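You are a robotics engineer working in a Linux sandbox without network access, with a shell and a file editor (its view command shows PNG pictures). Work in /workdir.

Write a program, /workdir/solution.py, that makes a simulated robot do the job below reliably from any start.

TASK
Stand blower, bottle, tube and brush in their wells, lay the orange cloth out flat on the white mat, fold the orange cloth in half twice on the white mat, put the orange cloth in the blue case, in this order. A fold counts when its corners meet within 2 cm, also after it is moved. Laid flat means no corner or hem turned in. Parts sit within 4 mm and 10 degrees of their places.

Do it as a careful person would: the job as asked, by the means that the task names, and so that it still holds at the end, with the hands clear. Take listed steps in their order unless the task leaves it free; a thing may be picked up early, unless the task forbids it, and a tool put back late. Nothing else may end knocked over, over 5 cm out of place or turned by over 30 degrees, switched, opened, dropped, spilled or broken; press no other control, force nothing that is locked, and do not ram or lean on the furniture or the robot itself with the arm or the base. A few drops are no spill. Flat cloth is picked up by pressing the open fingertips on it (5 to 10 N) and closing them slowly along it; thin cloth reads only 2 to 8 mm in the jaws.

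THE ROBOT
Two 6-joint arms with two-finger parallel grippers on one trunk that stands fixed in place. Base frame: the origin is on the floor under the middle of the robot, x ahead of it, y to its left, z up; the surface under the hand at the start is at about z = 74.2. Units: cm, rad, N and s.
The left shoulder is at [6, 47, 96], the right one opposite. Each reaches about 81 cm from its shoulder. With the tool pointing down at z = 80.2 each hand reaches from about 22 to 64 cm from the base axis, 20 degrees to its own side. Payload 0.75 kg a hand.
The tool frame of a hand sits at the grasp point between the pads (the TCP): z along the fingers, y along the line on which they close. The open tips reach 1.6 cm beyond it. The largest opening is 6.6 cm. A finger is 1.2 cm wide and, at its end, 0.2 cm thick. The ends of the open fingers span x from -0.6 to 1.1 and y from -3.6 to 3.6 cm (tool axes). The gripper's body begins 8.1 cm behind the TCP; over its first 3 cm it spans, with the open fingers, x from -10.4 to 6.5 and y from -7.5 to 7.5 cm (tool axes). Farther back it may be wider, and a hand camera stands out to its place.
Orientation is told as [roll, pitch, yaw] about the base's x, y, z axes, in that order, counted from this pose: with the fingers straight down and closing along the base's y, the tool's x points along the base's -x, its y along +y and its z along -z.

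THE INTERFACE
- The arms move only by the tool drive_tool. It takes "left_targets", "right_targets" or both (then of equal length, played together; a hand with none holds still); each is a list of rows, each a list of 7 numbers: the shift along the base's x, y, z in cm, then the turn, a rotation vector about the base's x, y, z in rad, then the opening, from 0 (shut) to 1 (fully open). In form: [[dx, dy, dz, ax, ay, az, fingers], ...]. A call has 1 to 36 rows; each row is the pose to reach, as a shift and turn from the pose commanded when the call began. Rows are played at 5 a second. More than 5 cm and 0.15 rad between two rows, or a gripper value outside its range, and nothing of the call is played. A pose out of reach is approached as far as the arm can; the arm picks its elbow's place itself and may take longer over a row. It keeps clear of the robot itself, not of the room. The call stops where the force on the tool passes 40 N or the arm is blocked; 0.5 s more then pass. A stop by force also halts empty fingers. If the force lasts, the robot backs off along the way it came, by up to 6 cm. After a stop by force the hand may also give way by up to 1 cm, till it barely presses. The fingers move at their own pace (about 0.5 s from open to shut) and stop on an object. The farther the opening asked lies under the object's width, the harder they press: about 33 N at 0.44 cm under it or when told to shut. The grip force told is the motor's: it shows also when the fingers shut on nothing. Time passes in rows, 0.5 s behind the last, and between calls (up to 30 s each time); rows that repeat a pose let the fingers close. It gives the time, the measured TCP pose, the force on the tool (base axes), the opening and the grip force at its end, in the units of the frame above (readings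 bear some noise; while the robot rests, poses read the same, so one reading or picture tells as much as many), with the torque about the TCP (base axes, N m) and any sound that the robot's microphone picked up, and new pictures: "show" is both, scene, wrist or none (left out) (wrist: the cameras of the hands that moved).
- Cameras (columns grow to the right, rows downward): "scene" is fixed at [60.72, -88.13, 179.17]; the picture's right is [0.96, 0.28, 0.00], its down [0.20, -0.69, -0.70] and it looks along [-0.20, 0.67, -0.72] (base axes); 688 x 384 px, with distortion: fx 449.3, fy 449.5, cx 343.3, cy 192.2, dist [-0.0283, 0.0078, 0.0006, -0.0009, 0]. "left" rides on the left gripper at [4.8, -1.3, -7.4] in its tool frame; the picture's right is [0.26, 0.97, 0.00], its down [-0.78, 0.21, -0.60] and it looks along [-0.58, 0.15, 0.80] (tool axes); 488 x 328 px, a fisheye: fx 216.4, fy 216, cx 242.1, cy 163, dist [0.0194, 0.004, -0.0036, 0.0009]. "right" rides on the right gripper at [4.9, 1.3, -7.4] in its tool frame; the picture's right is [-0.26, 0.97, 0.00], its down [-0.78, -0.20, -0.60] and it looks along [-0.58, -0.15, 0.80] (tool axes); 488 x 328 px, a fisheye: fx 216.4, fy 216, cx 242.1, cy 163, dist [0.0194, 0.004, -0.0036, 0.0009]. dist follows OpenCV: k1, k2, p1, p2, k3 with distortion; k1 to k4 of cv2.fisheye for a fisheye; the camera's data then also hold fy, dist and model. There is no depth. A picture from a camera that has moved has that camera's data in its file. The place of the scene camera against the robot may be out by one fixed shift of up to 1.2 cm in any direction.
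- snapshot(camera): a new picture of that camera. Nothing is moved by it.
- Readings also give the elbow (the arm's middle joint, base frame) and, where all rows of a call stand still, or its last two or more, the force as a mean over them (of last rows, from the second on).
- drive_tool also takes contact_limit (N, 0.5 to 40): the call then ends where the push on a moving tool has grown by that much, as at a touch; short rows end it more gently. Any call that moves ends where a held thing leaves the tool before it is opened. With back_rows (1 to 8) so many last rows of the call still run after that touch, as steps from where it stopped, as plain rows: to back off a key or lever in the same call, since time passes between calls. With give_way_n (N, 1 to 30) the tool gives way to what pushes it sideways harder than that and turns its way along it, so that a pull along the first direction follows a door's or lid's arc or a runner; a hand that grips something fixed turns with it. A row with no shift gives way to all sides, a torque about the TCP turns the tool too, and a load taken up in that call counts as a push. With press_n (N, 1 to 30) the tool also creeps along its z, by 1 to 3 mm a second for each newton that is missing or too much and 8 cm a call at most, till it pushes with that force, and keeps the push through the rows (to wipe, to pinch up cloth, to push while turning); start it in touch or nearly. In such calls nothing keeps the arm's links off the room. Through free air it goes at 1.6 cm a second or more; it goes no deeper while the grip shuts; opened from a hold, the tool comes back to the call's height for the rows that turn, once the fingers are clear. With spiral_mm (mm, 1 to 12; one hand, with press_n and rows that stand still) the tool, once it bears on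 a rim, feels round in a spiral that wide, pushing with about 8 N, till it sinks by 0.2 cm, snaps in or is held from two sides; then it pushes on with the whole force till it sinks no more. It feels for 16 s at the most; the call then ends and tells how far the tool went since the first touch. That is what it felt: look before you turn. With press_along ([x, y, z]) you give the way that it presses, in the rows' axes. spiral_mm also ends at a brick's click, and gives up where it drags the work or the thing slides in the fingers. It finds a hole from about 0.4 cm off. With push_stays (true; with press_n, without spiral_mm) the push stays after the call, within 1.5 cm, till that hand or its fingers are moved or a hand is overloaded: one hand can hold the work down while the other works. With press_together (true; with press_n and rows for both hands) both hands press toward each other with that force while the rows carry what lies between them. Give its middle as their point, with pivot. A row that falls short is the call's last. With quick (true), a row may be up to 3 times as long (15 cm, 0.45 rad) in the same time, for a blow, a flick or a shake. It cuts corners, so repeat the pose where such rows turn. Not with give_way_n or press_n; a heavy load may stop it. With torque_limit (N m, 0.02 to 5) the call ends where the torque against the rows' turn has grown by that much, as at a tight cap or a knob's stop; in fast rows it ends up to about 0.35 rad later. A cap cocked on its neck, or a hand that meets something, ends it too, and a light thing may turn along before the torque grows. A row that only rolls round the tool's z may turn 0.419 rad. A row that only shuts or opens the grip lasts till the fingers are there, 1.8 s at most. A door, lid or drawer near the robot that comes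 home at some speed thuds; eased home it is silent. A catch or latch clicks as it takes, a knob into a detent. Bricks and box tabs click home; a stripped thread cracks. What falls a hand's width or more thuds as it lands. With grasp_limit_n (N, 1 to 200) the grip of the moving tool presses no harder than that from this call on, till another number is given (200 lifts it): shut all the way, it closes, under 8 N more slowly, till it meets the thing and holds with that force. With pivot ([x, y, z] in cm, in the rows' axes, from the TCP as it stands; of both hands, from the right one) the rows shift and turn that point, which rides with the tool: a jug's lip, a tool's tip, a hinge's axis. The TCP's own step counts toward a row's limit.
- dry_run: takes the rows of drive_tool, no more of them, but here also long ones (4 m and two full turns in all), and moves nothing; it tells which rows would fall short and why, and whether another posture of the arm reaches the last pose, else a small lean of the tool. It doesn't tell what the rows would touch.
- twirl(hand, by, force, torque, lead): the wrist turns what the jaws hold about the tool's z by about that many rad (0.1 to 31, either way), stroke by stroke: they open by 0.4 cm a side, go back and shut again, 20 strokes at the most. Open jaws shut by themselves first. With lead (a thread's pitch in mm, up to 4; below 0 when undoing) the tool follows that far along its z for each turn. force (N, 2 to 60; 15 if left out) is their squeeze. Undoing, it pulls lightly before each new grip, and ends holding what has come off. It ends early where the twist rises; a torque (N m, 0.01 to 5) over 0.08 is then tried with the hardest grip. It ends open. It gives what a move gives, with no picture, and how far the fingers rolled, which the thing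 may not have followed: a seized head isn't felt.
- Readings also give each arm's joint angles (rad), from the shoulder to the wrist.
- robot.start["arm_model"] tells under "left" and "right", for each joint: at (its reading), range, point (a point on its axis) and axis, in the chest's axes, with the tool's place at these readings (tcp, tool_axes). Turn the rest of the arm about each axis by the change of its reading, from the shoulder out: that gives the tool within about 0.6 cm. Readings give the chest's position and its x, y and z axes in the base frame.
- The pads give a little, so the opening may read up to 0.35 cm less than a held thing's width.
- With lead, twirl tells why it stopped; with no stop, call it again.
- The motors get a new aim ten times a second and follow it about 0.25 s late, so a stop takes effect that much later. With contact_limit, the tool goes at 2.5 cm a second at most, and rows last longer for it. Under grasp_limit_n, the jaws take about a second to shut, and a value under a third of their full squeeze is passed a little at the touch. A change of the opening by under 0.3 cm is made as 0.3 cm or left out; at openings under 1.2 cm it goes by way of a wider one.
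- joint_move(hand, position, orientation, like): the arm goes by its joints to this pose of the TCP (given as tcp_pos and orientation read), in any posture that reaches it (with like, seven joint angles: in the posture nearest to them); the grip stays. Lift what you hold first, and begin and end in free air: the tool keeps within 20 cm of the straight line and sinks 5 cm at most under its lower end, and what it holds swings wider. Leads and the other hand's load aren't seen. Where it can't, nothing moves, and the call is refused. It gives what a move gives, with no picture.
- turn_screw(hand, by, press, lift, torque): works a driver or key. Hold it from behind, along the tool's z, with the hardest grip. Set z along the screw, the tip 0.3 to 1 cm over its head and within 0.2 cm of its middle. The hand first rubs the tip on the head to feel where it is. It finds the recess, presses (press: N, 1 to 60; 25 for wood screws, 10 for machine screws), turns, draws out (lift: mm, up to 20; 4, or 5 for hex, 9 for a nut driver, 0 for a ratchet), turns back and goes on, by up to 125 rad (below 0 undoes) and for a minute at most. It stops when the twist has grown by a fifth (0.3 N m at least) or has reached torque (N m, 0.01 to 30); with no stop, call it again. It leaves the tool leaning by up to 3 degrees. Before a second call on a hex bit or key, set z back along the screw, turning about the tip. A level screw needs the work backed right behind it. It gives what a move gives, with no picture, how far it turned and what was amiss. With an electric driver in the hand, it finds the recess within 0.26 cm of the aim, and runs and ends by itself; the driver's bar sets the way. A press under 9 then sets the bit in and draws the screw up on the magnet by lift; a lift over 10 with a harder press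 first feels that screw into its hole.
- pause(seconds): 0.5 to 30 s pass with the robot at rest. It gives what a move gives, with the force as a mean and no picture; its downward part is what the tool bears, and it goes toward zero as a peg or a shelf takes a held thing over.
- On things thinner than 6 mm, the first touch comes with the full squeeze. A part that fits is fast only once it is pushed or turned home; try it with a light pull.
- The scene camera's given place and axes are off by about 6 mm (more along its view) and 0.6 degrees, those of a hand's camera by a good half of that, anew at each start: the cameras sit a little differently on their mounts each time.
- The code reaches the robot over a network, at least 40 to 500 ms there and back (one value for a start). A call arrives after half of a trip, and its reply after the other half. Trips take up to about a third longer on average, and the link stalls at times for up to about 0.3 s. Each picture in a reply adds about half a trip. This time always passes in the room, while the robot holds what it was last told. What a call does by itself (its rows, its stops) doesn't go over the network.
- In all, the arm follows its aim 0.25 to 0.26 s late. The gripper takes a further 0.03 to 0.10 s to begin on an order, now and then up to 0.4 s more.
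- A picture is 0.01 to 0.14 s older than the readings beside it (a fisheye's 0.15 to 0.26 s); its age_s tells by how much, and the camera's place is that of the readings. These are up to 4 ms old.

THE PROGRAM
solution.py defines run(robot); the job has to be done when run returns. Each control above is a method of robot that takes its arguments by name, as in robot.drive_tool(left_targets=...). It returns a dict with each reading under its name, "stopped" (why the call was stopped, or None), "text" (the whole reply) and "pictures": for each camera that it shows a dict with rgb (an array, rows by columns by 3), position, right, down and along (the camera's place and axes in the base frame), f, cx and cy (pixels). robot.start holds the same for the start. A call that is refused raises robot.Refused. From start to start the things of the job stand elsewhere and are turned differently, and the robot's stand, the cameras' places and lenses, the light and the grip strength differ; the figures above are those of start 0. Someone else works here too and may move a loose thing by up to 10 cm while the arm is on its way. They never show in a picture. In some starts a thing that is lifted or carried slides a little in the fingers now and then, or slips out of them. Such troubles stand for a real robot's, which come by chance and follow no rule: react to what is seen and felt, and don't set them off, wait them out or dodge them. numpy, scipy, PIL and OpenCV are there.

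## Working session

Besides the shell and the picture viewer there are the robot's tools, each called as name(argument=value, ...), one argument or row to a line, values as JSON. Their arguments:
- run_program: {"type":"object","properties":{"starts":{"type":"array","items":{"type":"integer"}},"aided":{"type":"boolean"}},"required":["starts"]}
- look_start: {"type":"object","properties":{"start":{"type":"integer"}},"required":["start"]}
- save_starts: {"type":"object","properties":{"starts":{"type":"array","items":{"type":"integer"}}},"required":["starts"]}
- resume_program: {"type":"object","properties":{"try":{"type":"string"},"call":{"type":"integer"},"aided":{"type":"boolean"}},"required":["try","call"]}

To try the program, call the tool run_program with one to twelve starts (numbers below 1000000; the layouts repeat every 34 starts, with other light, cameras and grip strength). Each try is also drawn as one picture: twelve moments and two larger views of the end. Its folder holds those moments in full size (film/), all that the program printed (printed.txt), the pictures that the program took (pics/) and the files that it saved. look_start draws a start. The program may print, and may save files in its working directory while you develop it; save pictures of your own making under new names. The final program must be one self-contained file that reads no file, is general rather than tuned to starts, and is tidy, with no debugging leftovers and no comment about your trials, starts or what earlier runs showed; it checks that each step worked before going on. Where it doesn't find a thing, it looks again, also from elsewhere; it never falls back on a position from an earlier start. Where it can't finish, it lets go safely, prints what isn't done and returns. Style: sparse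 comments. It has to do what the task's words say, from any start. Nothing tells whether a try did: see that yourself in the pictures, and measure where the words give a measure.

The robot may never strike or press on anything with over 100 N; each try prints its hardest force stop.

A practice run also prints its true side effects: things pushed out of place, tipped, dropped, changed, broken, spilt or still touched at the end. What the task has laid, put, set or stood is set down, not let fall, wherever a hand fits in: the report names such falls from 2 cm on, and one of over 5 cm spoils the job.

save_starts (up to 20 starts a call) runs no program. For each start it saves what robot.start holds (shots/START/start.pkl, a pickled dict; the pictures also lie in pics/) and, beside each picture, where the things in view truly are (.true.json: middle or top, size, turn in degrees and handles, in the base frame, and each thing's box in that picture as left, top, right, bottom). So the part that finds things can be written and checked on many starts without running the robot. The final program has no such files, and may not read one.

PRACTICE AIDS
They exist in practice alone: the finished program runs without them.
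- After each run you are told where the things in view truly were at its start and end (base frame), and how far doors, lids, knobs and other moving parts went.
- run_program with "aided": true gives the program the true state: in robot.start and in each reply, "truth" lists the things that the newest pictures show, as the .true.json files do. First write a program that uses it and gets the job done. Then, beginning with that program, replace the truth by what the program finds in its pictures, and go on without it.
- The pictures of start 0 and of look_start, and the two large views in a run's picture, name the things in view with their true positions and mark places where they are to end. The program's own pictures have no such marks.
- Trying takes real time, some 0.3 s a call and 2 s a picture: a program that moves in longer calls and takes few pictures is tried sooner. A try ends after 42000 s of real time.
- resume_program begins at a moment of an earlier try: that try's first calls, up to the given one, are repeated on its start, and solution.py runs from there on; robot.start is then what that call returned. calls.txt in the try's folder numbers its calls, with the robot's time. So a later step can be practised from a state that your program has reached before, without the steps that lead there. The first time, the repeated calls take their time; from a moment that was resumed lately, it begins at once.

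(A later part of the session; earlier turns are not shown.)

View /workdir/v/a.png

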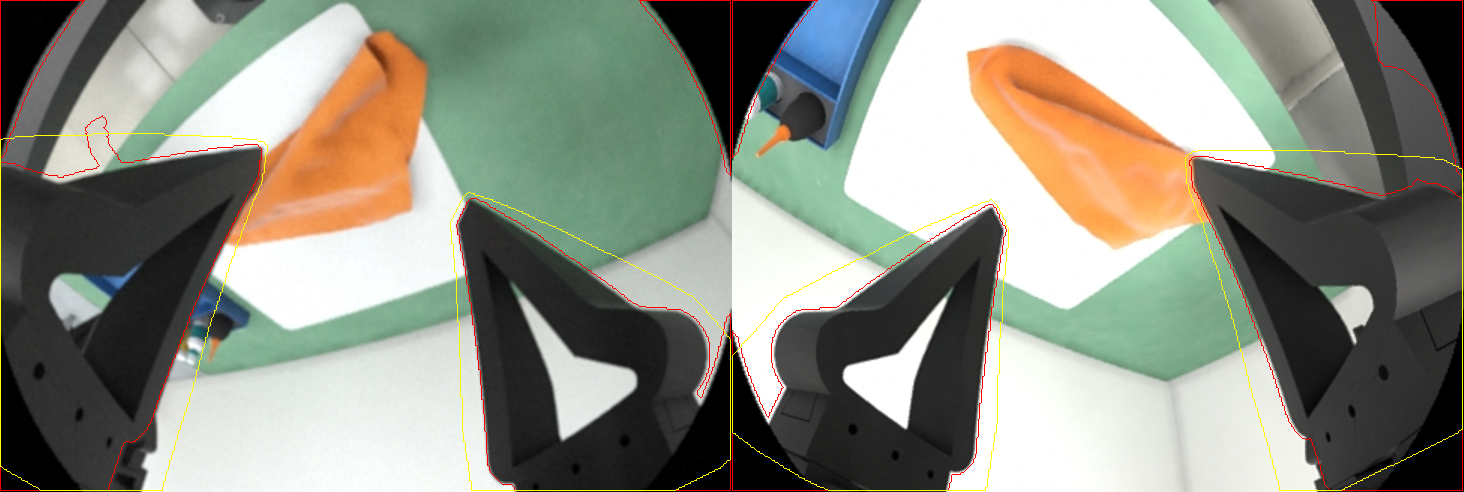

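```bash
cd /workdir && python3 - <<'EOF'
def sub(f,a,b):
    s=open(f).read(); assert s.count(a)==1,(f,a,s.count(a)); open(f,'w').write(s.replace(a,b))
sub('src/a_core.py','view.opening > FULL_OPEN - 0.15','view.opening > FULL_OPEN - 0.3')
sub('src/c_things.py','(6.6, 0.8)])], 3.4, 4)','(6.6, 0.8)])], 3.4, 8)')
sub('src/c_things.py','(9.2, 0.82)])], 4.9, 12)','(9.2, 0.82)])], 4.9, 20)')
sub('src/e_outline.py','bare |= ~warm & (rgb.max(-1) > 45)','bare |= ~warm & ((rgb.max(-1) > 85) | (greenness(rgb) > 0.06))')
s=open('src/d_items.py').read()
a=s.index('    def carry(self'); b=s.index('    def let_go(self')
s=s[:a]+'''    def carry(self, arm, item, goal, lowest):
        """Takes the item to above a pose, its foot at lowest or as much higher as what is in the way needs."""
        balls, best = self.obstacles(item), (-np.inf, None)
        for z, inward in itertools.product(np.arange(lowest, TABLE_Z + 15, 1.5), (0, 7, 14)):
            first, last = ((p + (z - self.foot_in((p, R))[2]) * UP, R) for p, R in (arm.pose, goal))
            p, R = arm.sweep(first, last, [0.5])[0]
            via = p - inward * heading(bearing(p - arm.shoulder)), R
            poses = arm.sweep(first, via, np.linspace(0.16, 1, 11)) + arm.sweep(via, last, np.linspace(0, 0.84, 11))
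            feet = np.array([self.foot_in(pose) for pose in poses])
            beside = norm(feet[:, None, :2] - balls[:, :2]) - (item.width / 2 if item.upright else item.top)
            gap = min(np.min(np.maximum(beside, z - balls[:, 2]) - balls[:, 3], initial=9),
                      z - np.where(self.case.gap(feet) < item.width, Case.RIM, MAT_Z).max(),
                      0.3 + min(hand_gap(pose, arm.opening, balls) for pose in poses))
            if gap > best[0] and all(arm.inverse(*pose) is not None for pose in [first, last] + poses[::3]):
                best = gap, (first, via, last)
                if gap > 1.5:
                    break
        if best[0] < 0.3:
            raise OutOfReach(f"there is no way to carry the {item.name}")
        log("  carry at", z, inward, best[0], self.foot_in(goal))  #D
        self.go(arm, best[1][0], step=1.5)
        self.inspect(arm, item)
        self.go(arm, *best[1][1:], step=2, rest=2)

'''+s[b:]
open('src/d_items.py','w').write(s)
sub('src/d_items.py','''            if self.foot_in(arm.pose)[2] < Case.FOAM - 0.6:
                if self.foot_in(arm.pose)[2] > Case.FLOOR + 0.25:
                    self.go(arm, self.holding_pose(well - 0.1 * UP, yaw), step=0.5, contact_limit=10)
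                log("  home", self.foot_in(arm.pose) - well, arm.force, tr(self, item, well))  #D
''','''            if Case.FLOOR + 0.25 < self.foot_in(arm.pose)[2] < Case.FOAM - 0.6:
                self.go(arm, self.holding_pose(well - 0.1 * UP, yaw), step=0.5, contact_limit=10)
                self.inspect(arm, item)
            log("  home", self.foot_in(arm.pose) - well, arm.force, tr(self, item, well))  #D
            if self.foot_in(arm.pose)[2] < Case.FLOOR + 0.8:
''')
EOF
grep -h "home" runs/029_start*/log.txt | cut -c1-100
```

```text
  home [0.03 0.14 0.04] [1.2 0.9 1.6] T[0.08 0.02 0.1 ] 1
  home [ 0.02 -0.21 -0.12] [ 0.1 -0.2  1.9] T[ 0.11 -0.21 -0.  ] 0
  home [ 0.01 -0.06 -0.18] [ 0.3 -0.6  1.2] T[ 0.01 -0.09  0.22] 1
  home [ 0.    0.05 -0.04] [0.1 0.  1.8] T[0.02 0.1  0.1 ] 1
  home [-0.12  0.13 -0.01] [0.6 0.8 3.5] T[-0.17 -0.01 -0.  ] 0
  home [-0.12 -0.02  0.  ] [-4.5 -1.9  3.1] T[-0.15 -0.11 -0.  ] 0
  home [ 0.05 -0.07  0.25] [-0.2 -1.2  6.9] T[ 0.05 -0.01  0.02] 0
  home [-0.16 -0.02 -0.01] [-0.5 -0.2  3.3] T[-0.17  0.06 -0.  ] 1
  home [-0.   -0.05  0.06] [0.9 0.3 1.9] T[0.01 0.1  0.1 ] 1
  home [-0.13 -0.08  0.02] [-2.6 -0.5  2.2] T[-0.01 -0.02 -0.  ] 0
  home [ 0.13 -0.07  0.19] [-1.4  0.   5.8] T[ 0.18 -0.03  0.02] 0
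  home [ 0.12 -0.26  0.37] [-3.4 -0.9  7.1] T[ 0.21  0.   -0.  ] 0
  home [-0.07 -0.07  0.07] [-1.1 -2.5  3.4] T[-0.16 -0.04 -0.  ] 0
  home [0.53 0.35 0.02] [-1.6 -1.   7.9] T[0.25 0.19 0.1 ] 4
  home [-0.1  -0.09 -0.02] [0.3 0.1 1.5] T[-0.26 -0.13  0.02] 1
  home [0.32 0.11 1.54] [-1.7  0.2 -0.6] T[0.25 0.27 2.2 ] 2
  home [-0.16 -0.09 -0.08] [-4.5 -2.9  2.4] T[-0.3  -0.13 -0.  ] 0
  home [ 0.02 -0.08  0.02] [0.6 0.2 1. ] T[-0.03 -0.13  0.1 ] 1
  home [-0.07  0.06 -0.07] [0.4 0.1 1.3] T[-0.12 -0.04  0.02] 1
  home [ 0.1  -0.04  0.03] [-0.4 -0.6  0.7] T[ 0.13 -0.01 -0.  ] 1
  home [-0.09 -0.03 -0.01] [-1.8 -1.1  4.4] T[ 0.13 -0.06 -0.  ] 1
  home [-0.03  0.03 -0.06] [0.6 0.8 0.7] T[ 0.04  0.06 -0.  ] 1
  home [-0.    0.04 -0.02] [-3.5 -1.5  3.5] T[-0.04 -0.12  0.02] 1
  home [-0.03  0.07 -0.12] [1.4 1.3 4.7] T[ 0.16  0.07 -0.  ] 0
  home [0.19 0.18 0.12] [1.9 1.2 0. ] T[ 0.1   0.02 -0.  ] 1
```

```bash
cd /workdir && cat > src/f_cloth.py <<'EOF'


# ---------------------------------------------------------------- handling cloth

HAND_BALLS = np.array([(-8, 0, -11, 2.5), (-4, 0, -11, 2.5), (4.5, 0, -9, 2.5), (0, 5, -10.5, 2.5), (0, -5, -10.5, 2.5),
                       (0, 0, -12, 3.5), (0, 0, -18, 4), (0, 0, -4.5, 2.5), (0, 0, -1, 1.5)])


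def hands_gap(first, second):
    a, b = (p + HAND_BALLS[:, :3] @ R.T for p, R in (first, second))
    return np.min(norm(a[:, None] - b) - HAND_BALLS[:, 3] - HAND_BALLS[:, 3:])


class Grip:
    """Where the open fingertips come down on the cloth, the bearing on which they close, and how they shift meanwhile."""

    def __init__(self, point, closing, width, drift=np.zeros(3), lean=np.zeros(3)):
        self.point, self.closing, self.width, self.drift, self.lean = at_height(point, MAT_Z), closing, width, drift, lean
        self.pose = None


class ClothHands(ItemHands):
    """Looks at the cloth, pinches it and lets go of it."""

    def __init__(self, robot):
        super().__init__(robot)
        self.cloth_at = None
        self.misses = 0

    def cloth_views(self, centre):
        poses = {arm: self.viewpoint(arm, centre, 30, 0, 0.65) for arm in self.arms if norm((centre - arm.shoulder)[:2]) < 76}
        if len(poses) == 2 and None not in poses.values() and hands_gap(*poses.values()) > 2:
            self.move({arm: [(at_height(arm.pose[0], max(arm.pose[0][2], 86)), arm.pose[1]), pose] for arm, pose in poses.items()},
                      dict.fromkeys(poses, 1.0), step=3.5, rest=2)
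            return [self.look(arm) for arm in self.arms]
        arm = min(self.arms, key=lambda arm: norm(centre - arm.shoulder))
        return [view for swing in (0.6, -0.6) if (view := self.look_at(arm, centre, 31, swing))]

    def see_cloth(self):
        places = [self.cloth_at] + [self.mat.point(x, y) for x, y in ((-8, 35), (0, 0), (12, 35), (-5, -30))]
        for centre in [place for place in places if place is not None]:
            try:
                outline = Outline(self.cloth_views(centre), centre)
                if norm((outline.centre - centre)[:2]) > 9 or not outline.whole:
                    outline = Outline(self.cloth_views(outline.centre) + outline.views * (not outline.whole), outline.centre)
            except Lost:
                continue
            self.cloth_at = outline.centre
            note(self, outline)  #D
            return outline
        raise Trouble("the cloth is nowhere to be seen")

    def can_take(self, arm, grip):
        pose = grip.pose = arm.level_hand(grip.point, grip.closing, grip.lean)
        return bool(pose) and self.room(pose) > 1 and arm.reaches(pose, (pose[0] + 5 * UP, pose[1]))

    def bear_down(self, rows, press=4, **options):
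        """Plays rows of (shift, opening) while the fingertips press on the table."""
        targets = {arm.name + "_targets": [[*map(float, shift), 0.0, 0.0, 0.0, float(grip)] for shift, grip in steps]
                   for arm, steps in rows.items()}
        for arm, steps in rows.items():
            arm.grip = steps[-1][1]
        return self.call("drive_tool", **targets, press_n=press, press_along=[0, 0, -1], **options)["stopped"]

    def land(self, arms, press=4):
        for _ in range(5):
            before = {arm: arm.tip[2] for arm in arms}
            self.bear_down({arm: [(np.zeros(3), arm.grip)] * 4 for arm in arms}, press)
            if all(before[arm] - arm.tip[2] < 0.04 or arm.force[2] > press + 1.5 for arm in arms):
                break

    def touch_down(self, grips, press):
        """Presses the open fingertips, both bearing alike, on the cloth."""
        tips, axes = {arm: grip.point for arm, grip in grips.items()}, {arm: grip.pose[1] for arm, grip in grips.items()}

        def above(height):
            return {arm: [(tips[arm] + height * UP - axes[arm] @ TIP, axes[arm])] for arm in grips}

        if len(grips) == 1:
            self.take_turn(*grips)
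        self.move(above(10.0), {arm: grip.width / FULL_OPEN for arm, grip in grips.items()}, step=3)
        for _ in range(3):
            self.move(above(2.5), step=2)
            self.move(above(0.5), step=1.2)
            self.land(grips, press)
            miss = {arm: at_height(arm.tip - grip.point, 0.0) for arm, grip in grips.items()}
            log("  down", *[np.r_[miss[a][:2], slope(a), a.tip[2], a.force[2]] for a in grips])  #D
            if all(abs(arm.slope) < 0.014 and norm(miss[arm]) < 0.4 for arm in grips):
                return
            for arm in grips:
                tips[arm] = tips[arm] - 0.8 * miss[arm]
                axes[arm] = rot(0.8 * arm.slope * np.cross(UP, axes[arm][:, 1])) @ axes[arm]

    def pinch(self, grips, press=4, squeeze=15):
        self.touch_down(grips, press)
        shares = np.r_[np.linspace(0, 1, 7)[1:], 1]
        if self.bear_down({arm: [(s * grip.drift, (1 - s) * arm.grip) for s in shares] for arm, grip in grips.items()}, press, grasp_limit_n=squeeze):
            self.bear_down({arm: [(np.zeros(3), 0.0)] * 4 for arm in grips}, press)
        log("  pinched", [(a.opening, self.reading[a.name + "_grasp_force"]) for a in grips], self.reading["t"], ct(self))  #D
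        if any(arm.opening < 0.07 for arm in grips):
            self.misses += 1
            self.unpinch(grips)
            raise Lost("the cloth did not come between the fingers")

    def unpinch(self, grips):
        """Opens the fingers on the table, so that they draw the pinched place smooth again."""
        self.land(grips, 3)
        shares = np.r_[np.linspace(0, 1, 7)[1:], 1]
        rows = {}
        for arm, grip in grips.items():
            back = -rot(UP * (bearing(arm.pose[1][:, 1]) - grip.closing)) @ grip.drift
            rows[arm] = [(s * back, s * grip.width / FULL_OPEN) for s in shares]
        self.bear_down(rows, 3, grasp_limit_n=200)
        self.move({arm: [(arm.pose[0] + 6 * UP, arm.pose[1])] for arm in grips}, step=1.5)

    def release(self, sweeps, leans=None):
        """Opens a little and smooths the pinched place down along each hand's sweep."""
        self.fingers(dict.fromkeys(sweeps, 0.3), grasp_limit_n=200)
        self.trace({arm: [(arm.tip + sweep + rise * UP, bearing(arm.pose[1][:, 1])) for rise in (0, 7)] for arm, sweep in sweeps.items()},
                   step=1.0, leans=leans)

    def draw(self, routes, **options):
        """Moves hands that hold cloth."""
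        stopped = self.trace(routes, **options)
        if stopped or any(arm.opening < 0.04 for arm in routes):
            log("  draw", stopped, [a.opening for a in routes])  #D
            raise Lost("the cloth has slipped")

    def drop_safely(self):
        """Lays down on the mat whatever cloth is still in a hand."""
        holding = [arm for arm in self.arms if arm.grip == 0 and arm.opening > 0.04]
        self.park(*[arm for arm in self.arms if arm not in holding])
        if holding:
            shift = self.mat.point(-8, 4 * sum(arm.side for arm in holding), 1.5) - np.mean([arm.tip for arm in holding], 0)
            self.trace({arm: [(arm.tip + shift * s, bearing(arm.pose[1][:, 1])) for s in ([1, 1, 0], 1)] for arm in holding})
            self.release(dict.fromkeys(holding, np.zeros(3)))
            self.cloth_at = self.mat.point(-4, 0)


# ---------------------------------------------------------------- spreading the cloth

class Spreader(ClothHands):
    """Hangs the cloth by its likeliest corners and lays it down, again and again, till it lies flat."""

    def corner_grips(self, arm, outline, vertex, toward):
        """Ways to pinch a vertex. Cloth rises in a fold when the fingers close along a hem; on the bias it only shrinks."""
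        width = 3.6 + 0.7 * (self.misses % 3)
        grips = []
        for way in sorted(vertex.ways, key=lambda way: -way @ toward, reverse=self.misses % 2 == 1):
            inward = np.cross(UP, way) * np.sign(cross(vertex.outward, way))
            point = vertex.point + (width / 2 + 0.7 + 1.3 / np.tan(np.clip(vertex.angle, 0.7, 1.8))) * way + 1.3 * inward
            grips += [Grip(point, bearing(way) + flip, width, width / 2 * way) for flip in (0, np.pi)]
        for skew in np.arange(1, 13) * np.pi / 6 + np.pi / 3:
            grips.append(Grip(vertex.point - 3.4 * vertex.outward, bearing(vertex.outward) + skew, 5.2))
        for rank, grip in enumerate(grips):
            grip.rank = min(rank // 2, 3)
            if outline.depth(grip.point)[0] > 0.6 and self.can_take(arm, grip):
                yield grip

    @staticmethod
    def twist(arm, point, closing):
        return wrap(closing - np.pi / 2 - bearing(point - arm.shoulder))

    def turns_freely(self, arm, grip, stations):
        """Whether the wrist can follow to these (point, turn)."""
        start = self.twist(arm, grip.point, grip.closing) + bearing(grip.point - arm.shoulder)
        return all(abs(start + turn - bearing(point - arm.shoulder)) < 2.65 for point, turn in [(grip.point, 0)] + stations)

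    def drape(self, outline, vertex):
        """The left hand hangs the cloth by one corner and draws it out across the mat; gives whether it could."""
        arm = self.left
        end = next((p for y in np.arange(-11, 10) if norm(((p := self.mat.point(-6, y)) - arm.shoulder)[:2]) < 66), self.mat.point(-6, 10))
        start = self.mat.point(-6, min(self.mat.local(end)[1] + 55, 47))
        turn = wrap(self.mat.yaw - np.pi / 2 - bearing(vertex.outward))
        for grip, turn in itertools.product(self.corner_grips(arm, outline, vertex, -vertex.outward), (turn, turn - 2 * np.pi * np.sign(turn))):
            early = turn - np.clip(turn, -1, 1)
            if self.turns_freely(arm, grip, [(start, early), (end, turn)]):
                break
        else:
            return False
        log("drape", outline.vertices.index(vertex), grip.rank, self.mat.local(grip.point), grip.closing, turn)  #D
        self.pinch({arm: grip})
        early, late, way = grip.closing + early, grip.closing + turn, unit(end - start)
        self.draw({arm: [(grip.point + 12 * UP, grip.closing), (start + 42 * UP, early)]}, step=2.5)
        self.cloth_at = end - 17 * way
        self.draw({arm: [(start + 4 * way + 36 * UP, early), (start + 22 * way + 25 * UP, late),
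                         (end - 7 * way + 4 * UP, late), (end + 0.6 * UP, late)]})
        self.unpinch({arm: grip})
        return True

    def lay_plan(self, outline, a, b):
        """How the left hand takes vertex a and the right hand b: grips, their turns and the way to draw; or None."""
        line = b.point - a.point
        turn = wrap(self.mat.yaw - np.pi / 2 - bearing(line))
        if abs(turn) > 1.9:
            return None
        way = -np.sign(cross(line, outline.centre - a.point))
        options = []
        for arm, vertex in zip(self.arms, (a, b)):
            own = turn + np.clip(wrap(self.mat.yaw + np.arctan2(arm.side, way) - bearing(vertex.outward) - turn), -1.2, 1.2)
            stations = [(self.mat.point(x, 11 * arm.side), own) for x in (-20, 15)]
            options.append([(grip, own) for grip in self.corner_grips(arm, outline, vertex, arm.side * line)
                            if self.turns_freely(arm, grip, stations)][:4])
        for (left, left_turn), (right, right_turn) in sorted(itertools.product(*options), key=lambda pair: pair[0][0].rank + pair[1][0].rank):
            if hands_gap(left.pose, right.pose) > 1.5:
                return {self.left: left, self.right: right}, {self.left: left_turn, self.right: right_turn}, way
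        return None

    def lay(self, grips, turns, way):
        """Hangs the cloth between both hands and lays it down while drawing it away from the robot (way 1) or towards it (-1)."""
        self.pinch(grips)
        self.cloth_at = middle = self.mat.point(-2.5, np.clip(-self.mat.centre[1], -2.5, 2.5))
        first, line = (self.left.tip + self.right.tip) / 2, self.left.tip - self.right.tip
        half, skew = norm(line) / 2, wrap(bearing(line) - np.pi / 2 - self.mat.yaw)
        # where each hand is from the held hem once the cloth hangs
        insets = {arm: 1.3 + (grip.width - 0.6) * np.cos(grip.closing + turns[arm] - self.mat.yaw) ** 2 for arm, grip in grips.items()}

        def hold(x, z, share=1.0):
            centre = at_height(first + share * (middle + x * self.mat.R[:, 0] - first), MAT_Z + z)
            across = heading(self.mat.yaw + np.pi / 2 + (1 - share) * skew)
            return {arm: (centre + arm.side * half * across - share * way * insets[arm] * self.mat.R[:, 0], grip.closing + share * turns[arm])
                    for arm, grip in grips.items()}

        def along(*places, **options):
            self.draw({arm: [place[arm] for place in places] for arm in self.arms}, **options)

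        half -= 0.5
        along(hold(0, 8, 0), hold(0, 20, 0.3), hold(0, 28, 0.65), hold(0, 33))
        pulls = []
        while half < 18.5:
            half += 0.5
            along(hold(0, 33), step=0.5)
            pulls.append((self.right.force - self.left.force) @ self.mat.R[:, 1] / 2)
            log("   pull", half, norm(self.left.tip - self.right.tip) / 2, pulls[-1], self.left.force, self.right.force, self.left.opening, self.right.opening)  #D
            if len(pulls) > 1 and pulls[-1] > min(pulls[1:]) + 4:
                break
        half = norm(self.left.tip - self.right.tip) / 2 - 0.4
        log("  hang", ct(self))  #D
        end = way * SIDE / 2
        start = next(x for x in end - way * np.arange(31.5, 0, -1) if all(norm((p - arm.shoulder)[:2]) < 72 for arm, (p, _) in hold(x, 0).items()))
        along(hold(start, 33))
        along(hold(start + way * 1.5, 26), hold(start + way * 8, 20), hold(end - way * 3, 3), hold(end, 0.6))
        snap(self, "laid")  #D
        self.unpinch(grips)

    def spread_once(self, outline):
        options = []
        for a, b in itertools.permutations(outline.vertices, 2):
            line = b.point - a.point
            apart = norm(line)
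            if apart > 15 and outline.area > 260:
                in_line = min(max(way @ line for way in a.ways), -min(way @ line for way in b.ways)) > 0.96 * apart
                hem = in_line and abs(apart - SIDE) < 2.5
                options.append(((a.score + 0.1) * (b.score + 0.1) * np.exp(-abs(apart - SIDE) / 15) * (3 if hem else 1), a, b))
        for score, a, b in sorted(options, key=lambda option: -option[0]):
            plan = self.lay_plan(outline, a, b)
            if plan:
                log("lay", outline.vertices.index(a), outline.vertices.index(b), score, [g.rank for g in plan[0].values()], np.array([*plan[1].values()]), plan[2])  #D
                return self.lay(*plan)
        for vertex in sorted(outline.vertices, key=lambda v: -(v.score + 0.2) * norm(v.point - outline.centre) ** 2):
            if self.drape(outline, vertex):
                return None
        raise Trouble("the cloth is out of reach")
EOF
cat >> dev.py <<'EOF'
SNAPS=[]
def snap(c,tag,*arms):
    for x in (None,)+arms:
        v=c.scene() if x is None else c.look(x); im=v.rgb
        if x is None:
            u=v.project(c.mat.point(0,0,8)).astype(int); x0=int(np.clip(u[0]-122,0,688-244)); y0=int(np.clip(u[1]-82,0,384-164))
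            im=cv2.resize(im[y0:y0+164,x0:x0+244],None,fx=2,fy=2,interpolation=cv2.INTER_CUBIC)
        im=im.copy(); cv2.putText(im,f'{len(NOTES)} {tag}',(5,20),0,.6,(255,255,0),2); SNAPS.append(im)
    sheet(SNAPS,'sheet.png',4,.8)
EOF
sed -i "s/s.c=c=restore(Job if 'Job' in globals() else ClothHands,robot,name)/s.c=c=restore(Job if 'Job' in globals() else Spreader,robot,name); c.__dict__.setdefault('misses',0)/" dev.py
cat > e17.py <<'EOF'
def run(robot):
    e=Exp(robot,'/workdir/runs/029_start3/packed')
    def body(c):
        c.cloth_at=None
        for k in range(4):
            try: c.spread_once(c.see_cloth())
            except Lost as e: log('LOST',e); c.drop_safely()
        c.see_cloth()
    record(e.c,robot,body)
EOF
./build.sh e17.py
```

```text
(no output)
```

resume_program(
  try="029_start3",
  call=259,
  aided=true,
)

```text
start 3: the program ran to its end; ended at 607 s after 100 calls; force stops 0; side effects: none; picture: runs/031_start3/film.png
truly, at the start (base frame, cm): black air blower middle [65.7, 27.0, 79.4], turned -166.0 degrees; white spray bottle middle [56.9, 35.1, 79.1], turned 154.0 degrees; yellow swab tube middle [44.6, 55.5, 78.2], turned 93.0 degrees; red keyboard brush middle [54.5, 29.1, 78.6], turned -87.0 degrees; orange cloth middle [31.4, 35.8, 75.7], its own corners [[27.6, 35.3, 74.1], [34.2, 29.2, 74.1], [34.2, 30.2, 76.7], [34.9, 48.3, 74.2]], 24% lying open; white mat top [43.5, 6.0, 74.2], turned -90.0 degrees; blue case top [37.0, -27.5, 74.4], turned -90.0 degrees; blue case middle [40.2, -27.5, 75.5], turned -90.0 degrees
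truly, at the end (base frame, cm): black air blower middle [51.3, -19.9, 79.8], turned 75.0 degrees; white spray bottle middle [51.5, -26.3, 79.5], turned 95.0 degrees; yellow swab tube middle [51.3, -31.6, 78.6], turned 29.0 degrees; red keyboard brush middle [51.4, -36.6, 79.0], turned -137.0 degrees; orange cloth middle [40.2, 5.8, 74.5], its own corners [[53.7, -10.2, 74.8], [54.1, 19.1, 75.5], [26.1, 19.2, 75.1], [27.1, -4.8, 74.3]], 90% lying open; white mat top [43.5, 6.0, 74.2], turned -90.0 degrees; blue case top [36.8, -27.9, 74.4], turned -90.0 degrees; blue case middle [40.0, -27.9, 75.5], turned -90.0 degrees
```

```bash
cd /workdir; ./show.sh | cut -c1-200; cp v/a.png v/b.png; python3 notes.py 031 4
```

```text
runs/031_start3
SEEN 0 424.2 area 201 True (0.24, 79.2) 0:0.18 1:0.28 2:0.26 3:0.58
drape 3 0 [-11.78  41.4 ] -2.1 -3.35
  down [-0.03 -0.04 -0.14 74.14 10.1 ]
  pinched [(0.7, 12.0)] 443.0 own [[27.6, 35.2, 74.1], [34.2, 29.2, 74.1], [36.0, 31.1, 75.4], [33.7, 47.5, 74.2]] open 0.22 top 78.7
SEEN 1 470.8 area 477 True (0.55, 77.1) 0:0.02 1:0.00 2:0.02 3:0.22 4:0.14 5:0.59*1
lay 5 3 0.16 [0, 0] [-0.88  0.32] 1.0
  down [ 0.06 -0.11  0.18 74.32 10.9 ] [ 0.06  0.02  0.33 74.42  7.3 ]
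  pinched [(0.93, 14.7), (0.8, 10.1)] 482.2 own [[37.1, 17.2, 74.3], [38.2, 26.3, 75.1], [35.5, 13.0, 74.3], [39.8, -2.1, 74.6]] open 0.52 top 77.2
   pull 13.58 13.72 2.45 [ 4.  -5.4  2.5] [-1.4 -0.5 -2.7] 0.17 0.35
   pull 14.08 14.09 3.75 [ 4.9 -4.   2.1] [3.1 3.5 1.1] 0.17 0.35
   pull 14.58 14.65 5.55 [ 4.1 -5.2  2.6] [4.6 5.9 3.2] 0.17 0.35
   pull 15.08 15.09 1.35 [ 4.8 -6.1  2.5] [-4.  -3.4 -2.9] 0.17 0.35
   pull 15.58 15.56 3.45 [ 4.4 -5.8  2.9] [-1.7  1.1 -1.3] 0.17 0.35
   pull 16.08 15.96 2.7 [ 3.8 -7.1  1.7] [-4.7 -1.7 -2.7] 0.17 0.35
   pull 16.58 16.53 8.25 [ 4.5 -8.3  1.7] [3.7 8.2 1.9] 0.17 0.4
  hang own [[40.2, 1.5, 90.4], [38.2, 20.2, 104.6], [34.6, -0.6, 90.9], [38.6, -12.8, 107.0]] open 0.26 top 108.4
SEEN 2 516.6 area 461 False (0.51, 76.9) 0:0.86*2 1:0.00 2:0.00 3:0.07 4:0.00 5:0.00 6:0.00*1 7:0.30
lay 7 0 0.29 [0, 0] [0.75 0.75] -1.0
  down [ 0.25  0.16  0.27 74.4   7.6 ] [ 0.13  0.11  0.51 74.35  8.2 ]
  pinched [(0.2, 32.7), (0.25, 17.4)] 528.6 own [[39.5, 1.8, 74.3], [52.5, 14.9, 75.0], [36.7, 1.0, 74.3], [54.4, -12.6, 75.6]] open 0.47 top 77.2
   pull 9.01 9.06 0.55 [ 6.3 -5.5  3.9] [-4.7 -4.4 -3.8] 0.2 0.25
   pull 9.51 9.5 0.5 [-6.1  4.3 -4. ] [4.7 5.3 2.6] 0.2 0.25
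   pull 10.01 9.93 0.75 [-5.5  2.  -4.3] [ 0.6  3.5 -1.6] 0.2 0.25
   pull 10.51 10.01 6.0 [ 4.6 -7.   0.9] [ 0.4  5.  -2.4] 0.2 0.25
  hang own [[42.7, 18.7, 85.5], [42.7, 15.6, 105.3], [40.8, -6.0, 105.3], [42.1, -6.4, 82.7]] open 0.17 top 108.7
SEEN 3 559.0 area 752 True (0.87, 77.3) 0:0.50*2 1:0.34*3 2:0.17 3:0.00*0 4:0.03*1
lay 0 1 0.77 [0, 3] [-1.67 -1.88] -1.0
  down [-0.06 -0.13  0.01 74.44  7.5 ] [ 0.19  0.07 -0.08 74.51  6.7 ]
  pinched [(0.2, 16.5), (0.4, 4.8)] 569.2 own [[50.9, 17.6, 74.3], [25.6, 16.9, 74.9], [29.3, -10.7, 74.3], [53.4, -4.7, 74.6]] open 0.84 top 76.9
   pull 11.49 11.5 -0.2 [-0.8 -2.3 -2.2] [-4.6 -2.7 -3.6] 0.2 0.33
   pull 11.99 11.69 5.35 [ 3.2 -8.5  0.6] [-4.5  2.2 -2.1] 0.2 0.33
   pull 12.49 11.89 15.45 [  7.3 -14.7   2.8] [ 3.3 16.2  1.5] 0.2 0.33
  hang own [[47.0, -11.4, 82.5], [44.9, 16.8, 82.3], [40.5, 14.9, 105.4], [46.2, -8.6, 106.8]] open 0.12 top 109.1
SEEN 4 606.3 area 773 False (0.9, 76.7) 0:0.00*3 1:0.87*0 2:0.89 3:0.00*2
359 606.5 s snapshot
```

View /workdir/v/a.png

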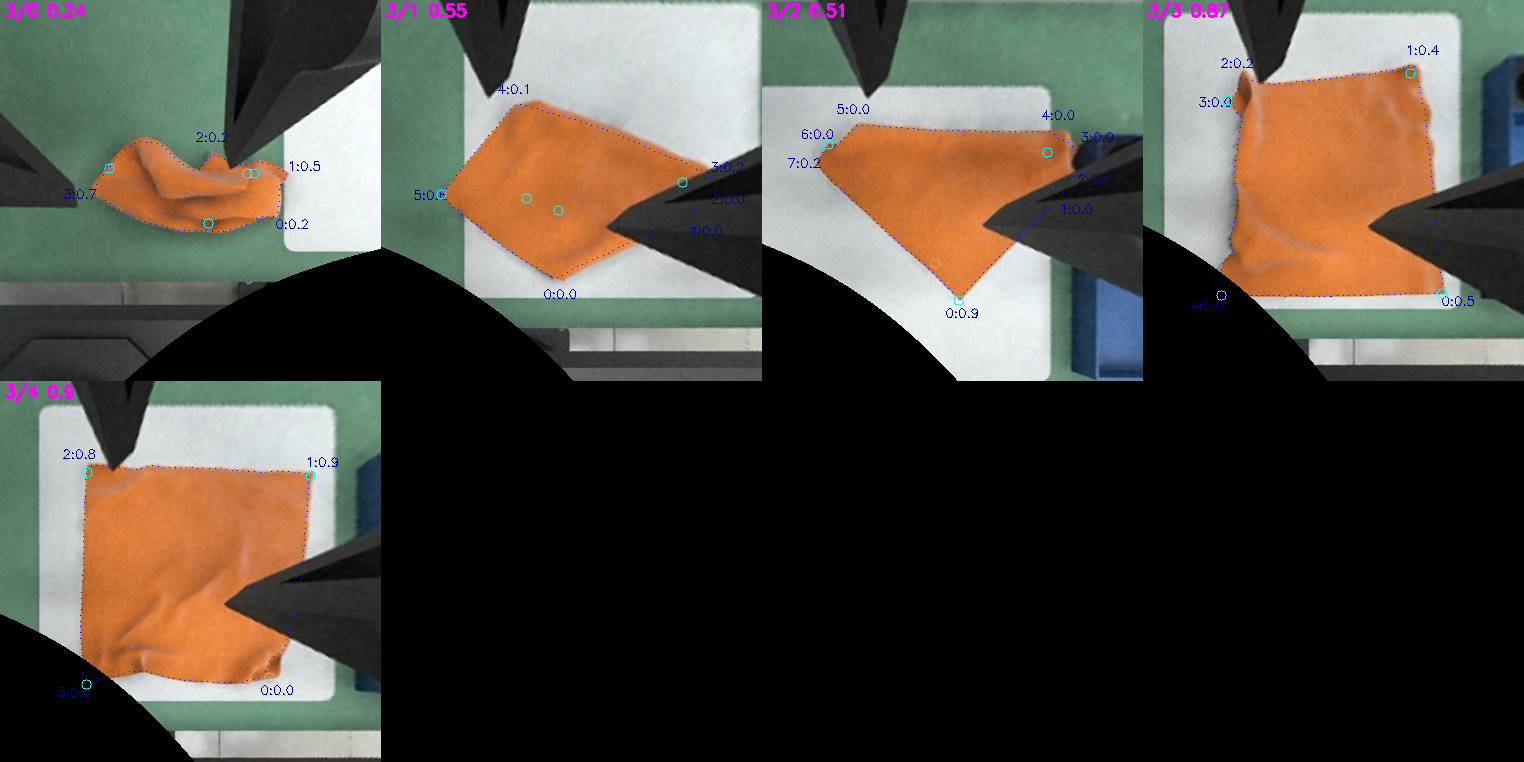

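```bash
cd /workdir && cat > t.py <<'EOF'
from lib import *
N=load('runs/031_start3/notes.pkl')
ims=[]
for n in N[3:5]:
    for v in n['views'][:2]:
        u=v.project(n['centre']).astype(int); im=cv2.copyMakeBorder(v.rgb,150,150,150,150,0)
        ims.append(cv2.resize(im[u[1]+150-125:u[1]+150+125,u[0]+150-125:u[0]+150+125],(390,390),interpolation=cv2.INTER_CUBIC))
a=cv2.imread('runs/031_start3/sheet.png')[:,:,::-1]
sheet([np.hstack(ims),a],'v/a.png',1)
EOF
python3 t.py
```

```text
(no output)
```

View /workdir/v/a.png

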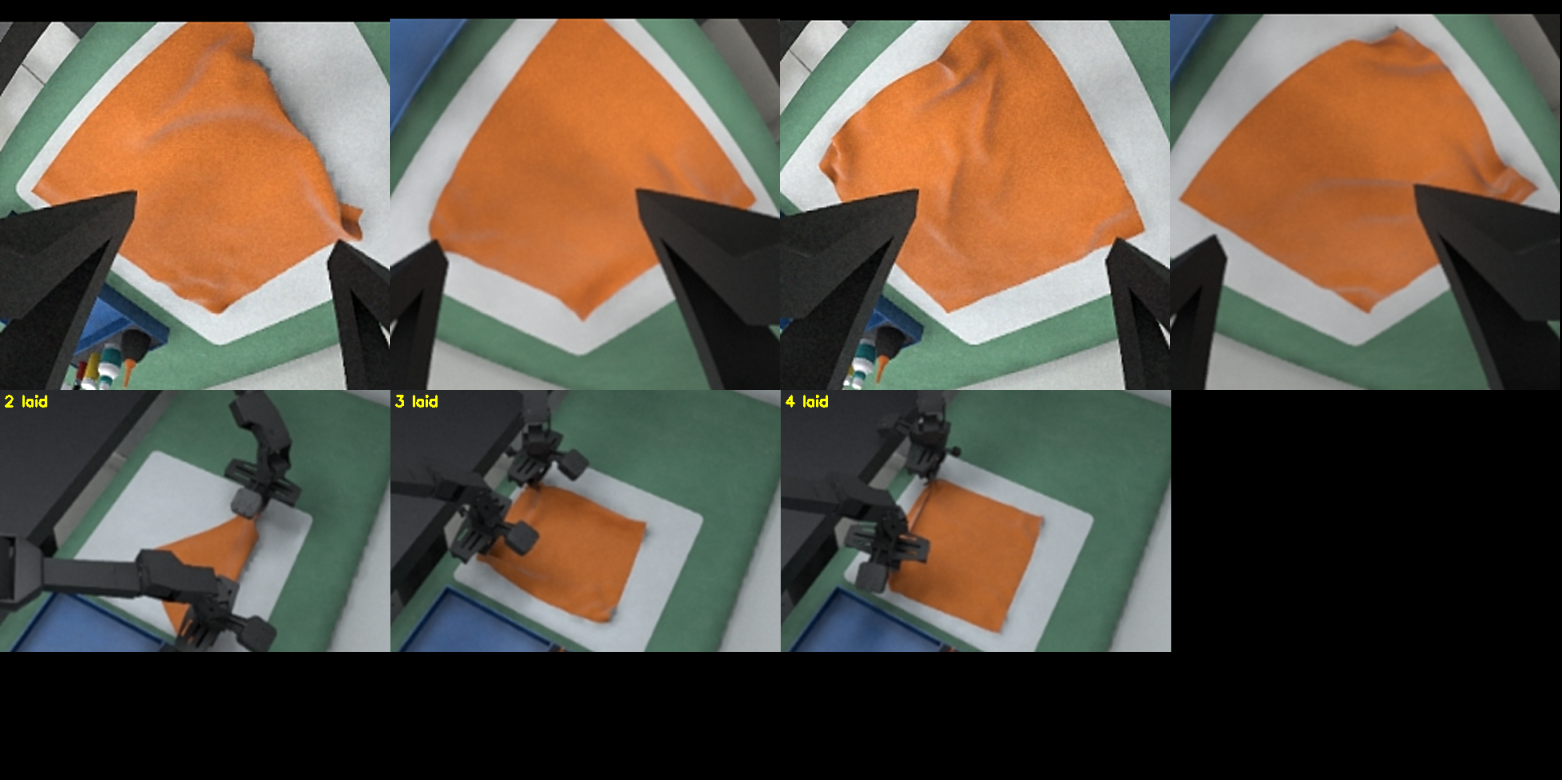

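```bash
cd /workdir && python3 - <<'EOF'
def sub(f,a,b):
    s=open(f).read(); assert s.count(a)==1,(f,a,s.count(a)); open(f,'w').write(s.replace(a,b))
F='src/f_cloth.py'
sub('src/d_items.py','def viewpoint(self, arm, target, height, swing=0.0, back=0.25):','def viewpoint(self, arm, target, height, swing=0.0, back=0.25, dip=0.42):')
sub('src/d_items.py','max(np.arctan(back) - 0.42, -0.15)','max(np.arctan(back) - dip, -0.15)')
s=open(F).read()
a=s.index('    def cloth_views('); b=s.index('    def can_take(')
s=s[:a]+'''    def cloth_views(self, centre, height, dip):
        """Pictures from two sides, by both hands where both get there."""
        poses = {arm: self.viewpoint(arm, centre, height, -arm.side * np.pi / 2 - bearing(centre - arm.shoulder), 0.7, dip)
                 for arm in self.arms if abs(centre[1]) < 22}
        if poses and None not in poses.values() and hands_gap(*poses.values()) > 2:
            self.move({arm: [(at_height(arm.pose[0], max(arm.pose[0][2], 86)), arm.pose[1]), pose] for arm, pose in poses.items()},
                      dict.fromkeys(poses, 1.0), step=3.5, rest=2)
            return [self.look(arm) for arm in self.arms]
        arm = min(self.arms, key=lambda arm: norm(centre - arm.shoulder))
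        return [view for swing in (0.6, -0.6) if (view := self.look_at(arm, centre, height - 5, swing + dip - 0.37))]

    def see_cloth(self, height=37.0):
        places = [self.cloth_at] + [self.mat.point(x, y) for x, y in ((-8, 35), (0, 0), (12, 35), (-5, -30))]
        for centre in [place for place in places if place is not None]:
            try:
                outline = Outline(self.cloth_views(centre, height, 0.37), centre)
                if norm((outline.centre - centre)[:2]) > 9:
                    outline = Outline(self.cloth_views(outline.centre, height, 0.37), outline.centre)
                if not outline.whole:
                    outline = Outline(outline.views + self.cloth_views(outline.centre, height, 0.62), outline.centre)
            except Lost:
                continue
            self.cloth_at = outline.centre
            note(self, outline)  #D
            return outline
        raise Trouble("the cloth is nowhere to be seen")

'''+s[b:]
open(F,'w').write(s)
sub(F,'''        if self.bear_down({arm: [(s * grip.drift, (1 - s) * arm.grip) for s in shares] for arm, grip in grips.items()}, press, grasp_limit_n=squeeze):
            self.bear_down({arm: [(np.zeros(3), 0.0)] * 4 for arm in grips}, press)
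''','''        stopped = self.bear_down({arm: [(s * grip.drift, (1 - s) * arm.grip) for s in shares] for arm, grip in grips.items()},
                                 press, grasp_limit_n=squeeze)
        if stopped or any(arm.opening > 0.3 for arm in grips):
            log("  closing", stopped, [a.opening for a in grips])  #D
            self.bear_down({arm: [(np.zeros(3), 0.0)] * 6 for arm in grips}, press)
''')
sub(F,'''        pulls = []
        while half < 18.5:
            half += 0.5
            along(hold(0, 33), step=0.5)
            pulls.append((self.right.force - self.left.force) @ self.mat.R[:, 1] / 2)
            log("   pull", half, norm(self.left.tip - self.right.tip) / 2, pulls[-1], self.left.force, self.right.force, self.left.opening, self.right.opening)  #D
            if len(pulls) > 1 and pulls[-1] > min(pulls[1:]) + 4:
                break
        half = norm(self.left.tip - self.right.tip) / 2 - 0.4
''','''        while half < 17 and not known:
            half += 0.6
            along(hold(0, 33), step=0.5)
            reached = (self.left.tip - self.right.tip) @ self.mat.R[:, 1] / 2
            pull = (self.right.force - self.left.force) @ self.mat.R[:, 1] / 2
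            log("   pull", half, reached, pull)  #D
            if pull > 9 or (pull > 3 and reached < half - 0.25):
                half = reached - 0.5
                break
''')
sub(F,'def lay(self, grips, turns, way):','def lay(self, grips, turns, way, known=False, how="unpinch"):')
sub(F,'''        snap(self, "laid")  #D
        self.unpinch(grips)
''','''        snap(self, how, *self.arms)  #D
        if how == "unpinch":
            self.unpinch(grips)
        else:
            self.release({arm: self.mat.R @ [way * how[0], arm.side * how[1], 0] for arm in self.arms})
''')
sub(F,"self.mat.point(-2.5, np.clip(-self.mat.centre[1], -2.5, 2.5))","self.mat.point(-2.5, 0)")
EOF
cat > e18.py <<'EOF'
def run(robot):
    e=Exp(robot,'/workdir/runs/029_start3/packed')
    def body(c):
        c.cloth_at=c.mat.point(-2,0); far=1
        for kind,how in (('top',(0,4.5)),('top','unpinch'),('side',(4.5,0)),('side','unpinch')):
            o=c.see_cloth()
            a,b=[max(o.vertices,key=lambda v:(v.point-o.centre)@[far,s,0]) for s in (1,-1)]
            cg=c.corner_grips
            if kind=='side': c.corner_grips=lambda arm,o,v,t:cg(arm,o,v,np.array([-far,0,0.]))
            plan=c.lay_plan(o,a,b); c.__dict__.pop('corner_grips',0)
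            log('lay',kind,how,[g.rank for g in plan[0].values()])
            try: c.lay(*plan,True,how)
            except Lost as ex: log('LOST',ex); c.drop_safely()
            far=-far
        c.see_cloth()
    record(e.c,robot,body)
EOF
./build.sh e18.py; sed -i 's/sheet(SNAPS,.sheet.png.,4,.8)/sheet(SNAPS,"sheet.png",6,.55)/' dev.py; ./build.sh e18.py
```

```text
(no output)
```

resume_program(
  try="031_start3",
  call=359,
  aided=true,
)

```text
start 3: the program ran to its end; ended at 770 s after 77 calls; force stops 0; side effects: none; picture: runs/032_start3/film.png
truly, at the start (base frame, cm): black air blower middle [65.7, 27.0, 79.4], turned -166.0 degrees; white spray bottle middle [56.9, 35.1, 79.1], turned 154.0 degrees; yellow swab tube middle [44.6, 55.5, 78.2], turned 93.0 degrees; red keyboard brush middle [54.5, 29.1, 78.6], turned -87.0 degrees; orange cloth middle [31.4, 35.8, 75.7], its own corners [[27.6, 35.3, 74.1], [34.2, 29.2, 74.1], [34.2, 30.2, 76.7], [34.9, 48.3, 74.2]], 24% lying open; white mat top [43.5, 6.0, 74.2], turned -90.0 degrees; blue case top [37.0, -27.5, 74.4], turned -90.0 degrees; blue case middle [40.2, -27.5, 75.5], turned -90.0 degrees
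truly, at the end (base frame, cm): black air blower middle [51.3, -19.9, 79.8], turned 75.0 degrees; white spray bottle middle [51.5, -26.3, 79.5], turned 95.0 degrees; yellow swab tube middle [51.3, -31.6, 78.6], turned 29.0 degrees; red keyboard brush middle [51.4, -36.6, 79.0], turned -137.0 degrees; orange cloth middle [40.1, 3.2, 74.7], its own corners [[49.1, -10.7, 74.3], [55.4, 16.4, 74.7], [26.8, 17.1, 74.5], [28.4, -8.2, 75.1]], 81% lying open; white mat top [43.5, 6.0, 74.2], turned -90.0 degrees; blue case top [36.8, -27.9, 74.4], turned -90.0 degrees; blue case middle [40.0, -27.9, 75.5], turned -90.0 degrees
```

```bash
cd /workdir; ./show.sh | cut -c1-200; python3 notes.py 032 5; python3 -c "
from lib import *
a=cv2.imread('v/a.png')[:,:,::-1]; b=cv2.imread('runs/032_start3/sheet.png')[:,:,::-1]
sheet([cv2.resize(a,None,fx=.84,fy=.84,interpolation=cv2.INTER_AREA)],'v/c.png',1); c=cv2.imread('v/c.png'); W=max(c.shape[1],b.shape[1])
cv2.imwrite('v/a.png',np.vstack([cv2.copyMakeBorder(x,0,0,0,W-x.shape[1],0) for x in (c,b[:,:,::-1])]))"
```

```text
runs/032_start3
SEEN 0 609.4 area 775 True (0.9, 76.7) 0:0.00*3 1:0.87*0 2:0.71 3:0.19*2
lay top (0, 4.5) [0, 0]
  down [ 0.18 -0.16  0.21 74.36  7.8 ] [ 0.33  0.07  0.63 74.64  6.8 ]
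  pinched [(0.2, 33.3), (0.23, 29.1)] 621.5 own [[54.5, -7.1, 74.3], [55.1, 16.4, 74.3], [26.4, 19.8, 74.9], [27.0, -5.7, 74.3]] open 0.86 top 76.2
  hang own [[40.5, -3.6, 104.2], [41.5, 16.0, 105.2], [40.2, 20.8, 82.3], [39.7, -4.9, 83.0]] open 0.18 top 107.8
SEEN 1 645.0 area 842 True (0.98, 75.8) 0:0.00*3 1:0.78*0 2:0.60*1 3:0.70*2
lay top unpinch [0, 0]
  down [ 0.    0.11  0.28 74.29 10.6 ] [ 0.03  0.01  0.2  74.31  8.5 ]
  pinched [(0.23, 32.6), (0.2, 23.1)] 655.5 own [[55.7, -7.2, 74.4], [55.6, 22.5, 74.7], [26.9, 18.3, 74.3], [26.9, -3.9, 74.3]] open 0.92 top 76.1
  hang own [[45.3, -4.8, 78.3], [40.1, 18.1, 82.8], [41.0, 15.3, 105.5], [39.8, -2.9, 105.9]] open 0.21 top 108.2
SEEN 2 680.6 area 676 True (0.8, 77.8) 0:0.32*3 1:0.30*0 2:0.75*1 3:0.69*2
lay side (4.5, 0) [0, 0]
  down [ 0.5   0.   -0.4  74.42  8.3 ] [ 0.01  0.17  0.34 74.62  6.6 ]
  down [ 0.07 -0.17 -0.28 74.41  4.8 ] [ 0.27  0.16 -0.26 74.65  5.8 ]
  pinched [(0.17, 33.3), (0.25, 11.3)] 700.1 own [[44.9, -5.3, 75.4], [52.5, 19.4, 74.3], [26.0, 19.0, 74.6], [28.3, -8.1, 74.3]] open 0.74 top 77.2
  hang own [[40.8, -1.5, 101.2], [37.7, 17.0, 106.6], [35.8, 10.6, 82.8], [37.6, -9.9, 89.2]] open 0.2 top 108.5
SEEN 3 731.9 area 545 True (0.65, 77.4) 0:0.44 1:0.00 2:0.47*1 3:0.83*2
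lay side unpinch [0, 1]
  down [ 0.15 -0.22  0.25 74.39  6.8 ] [ 0.22  0.2   0.39 74.35  6.5 ]
  pinched [(0.25, 17.0), (0.25, 21.4)] 743.9 own [[54.1, -7.5, 75.2], [58.0, 14.0, 74.8], [33.7, 9.7, 74.3], [39.9, -11.9, 74.2]] open 0.59 top 77.4
  hang own [[41.8, -7.3, 82.6], [45.8, 16.8, 81.4], [44.4, 17.2, 105.2], [41.5, -3.1, 103.1]] open 0.16 top 108.0
SEEN 4 770.0 area 693 True (0.81, 77.5) 0:0.34 1:0.67*0 2:0.87*1 3:0.33*2
436 770.3 s snapshot
```

View /workdir/v/a.png

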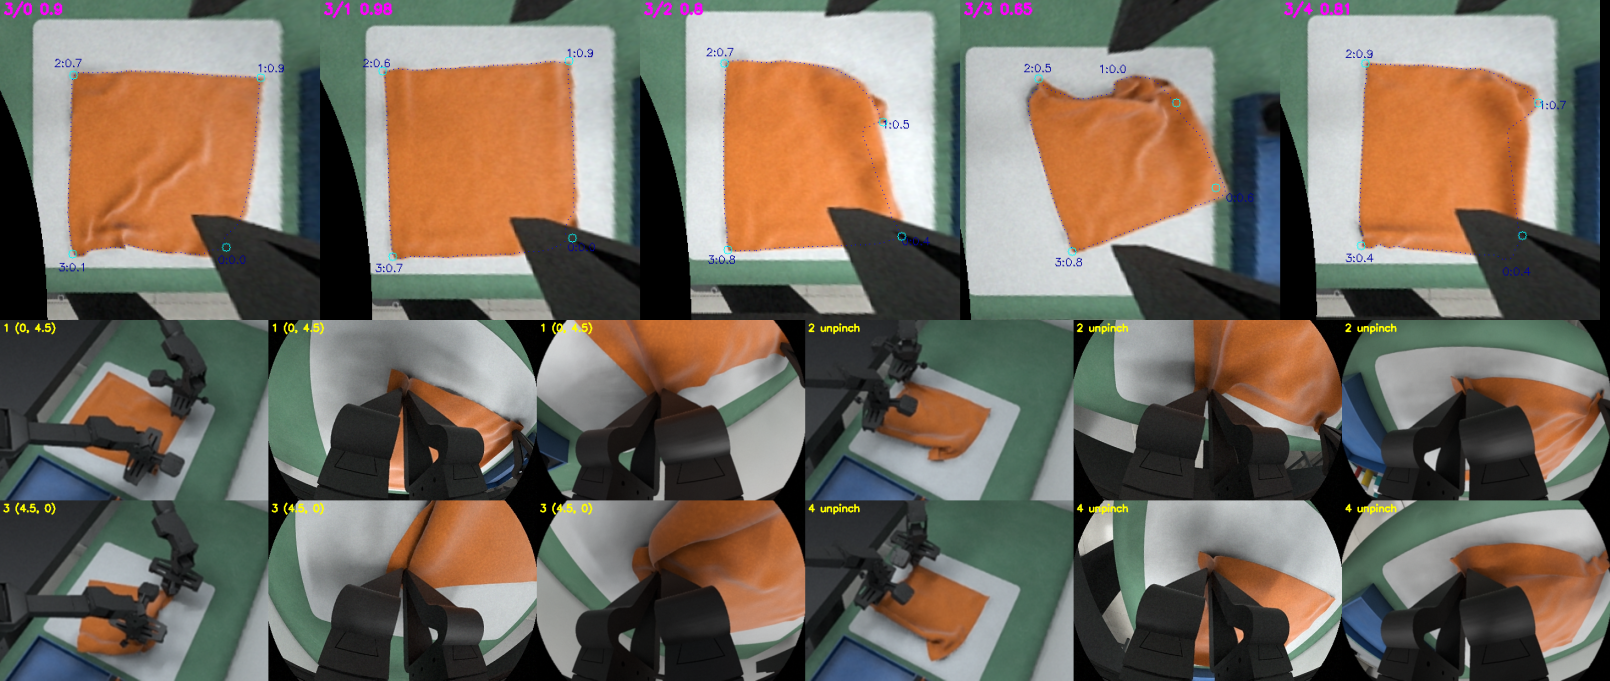

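```bash
cd /workdir && ls runs/032_start3/film; python3 -c "
from lib import *
fs=sorted(glob.glob('runs/032_start3/film/*.png'))[:12]
ims=[cv2.imread(f)[:,:,::-1] for f in fs]; print(ims[0].shape)
sheet(ims,'v/a.png',4,400/ims[0].shape[1])"
```

```text
00_407s.png
01_430s.png
02_479s.png
03_504s.png
04_562s.png
05_593s.png
06_635s.png
07_668s.png
08_705s.png
09_713s.png
10_757s.png
11_770s.png
(400, 640, 3)
```

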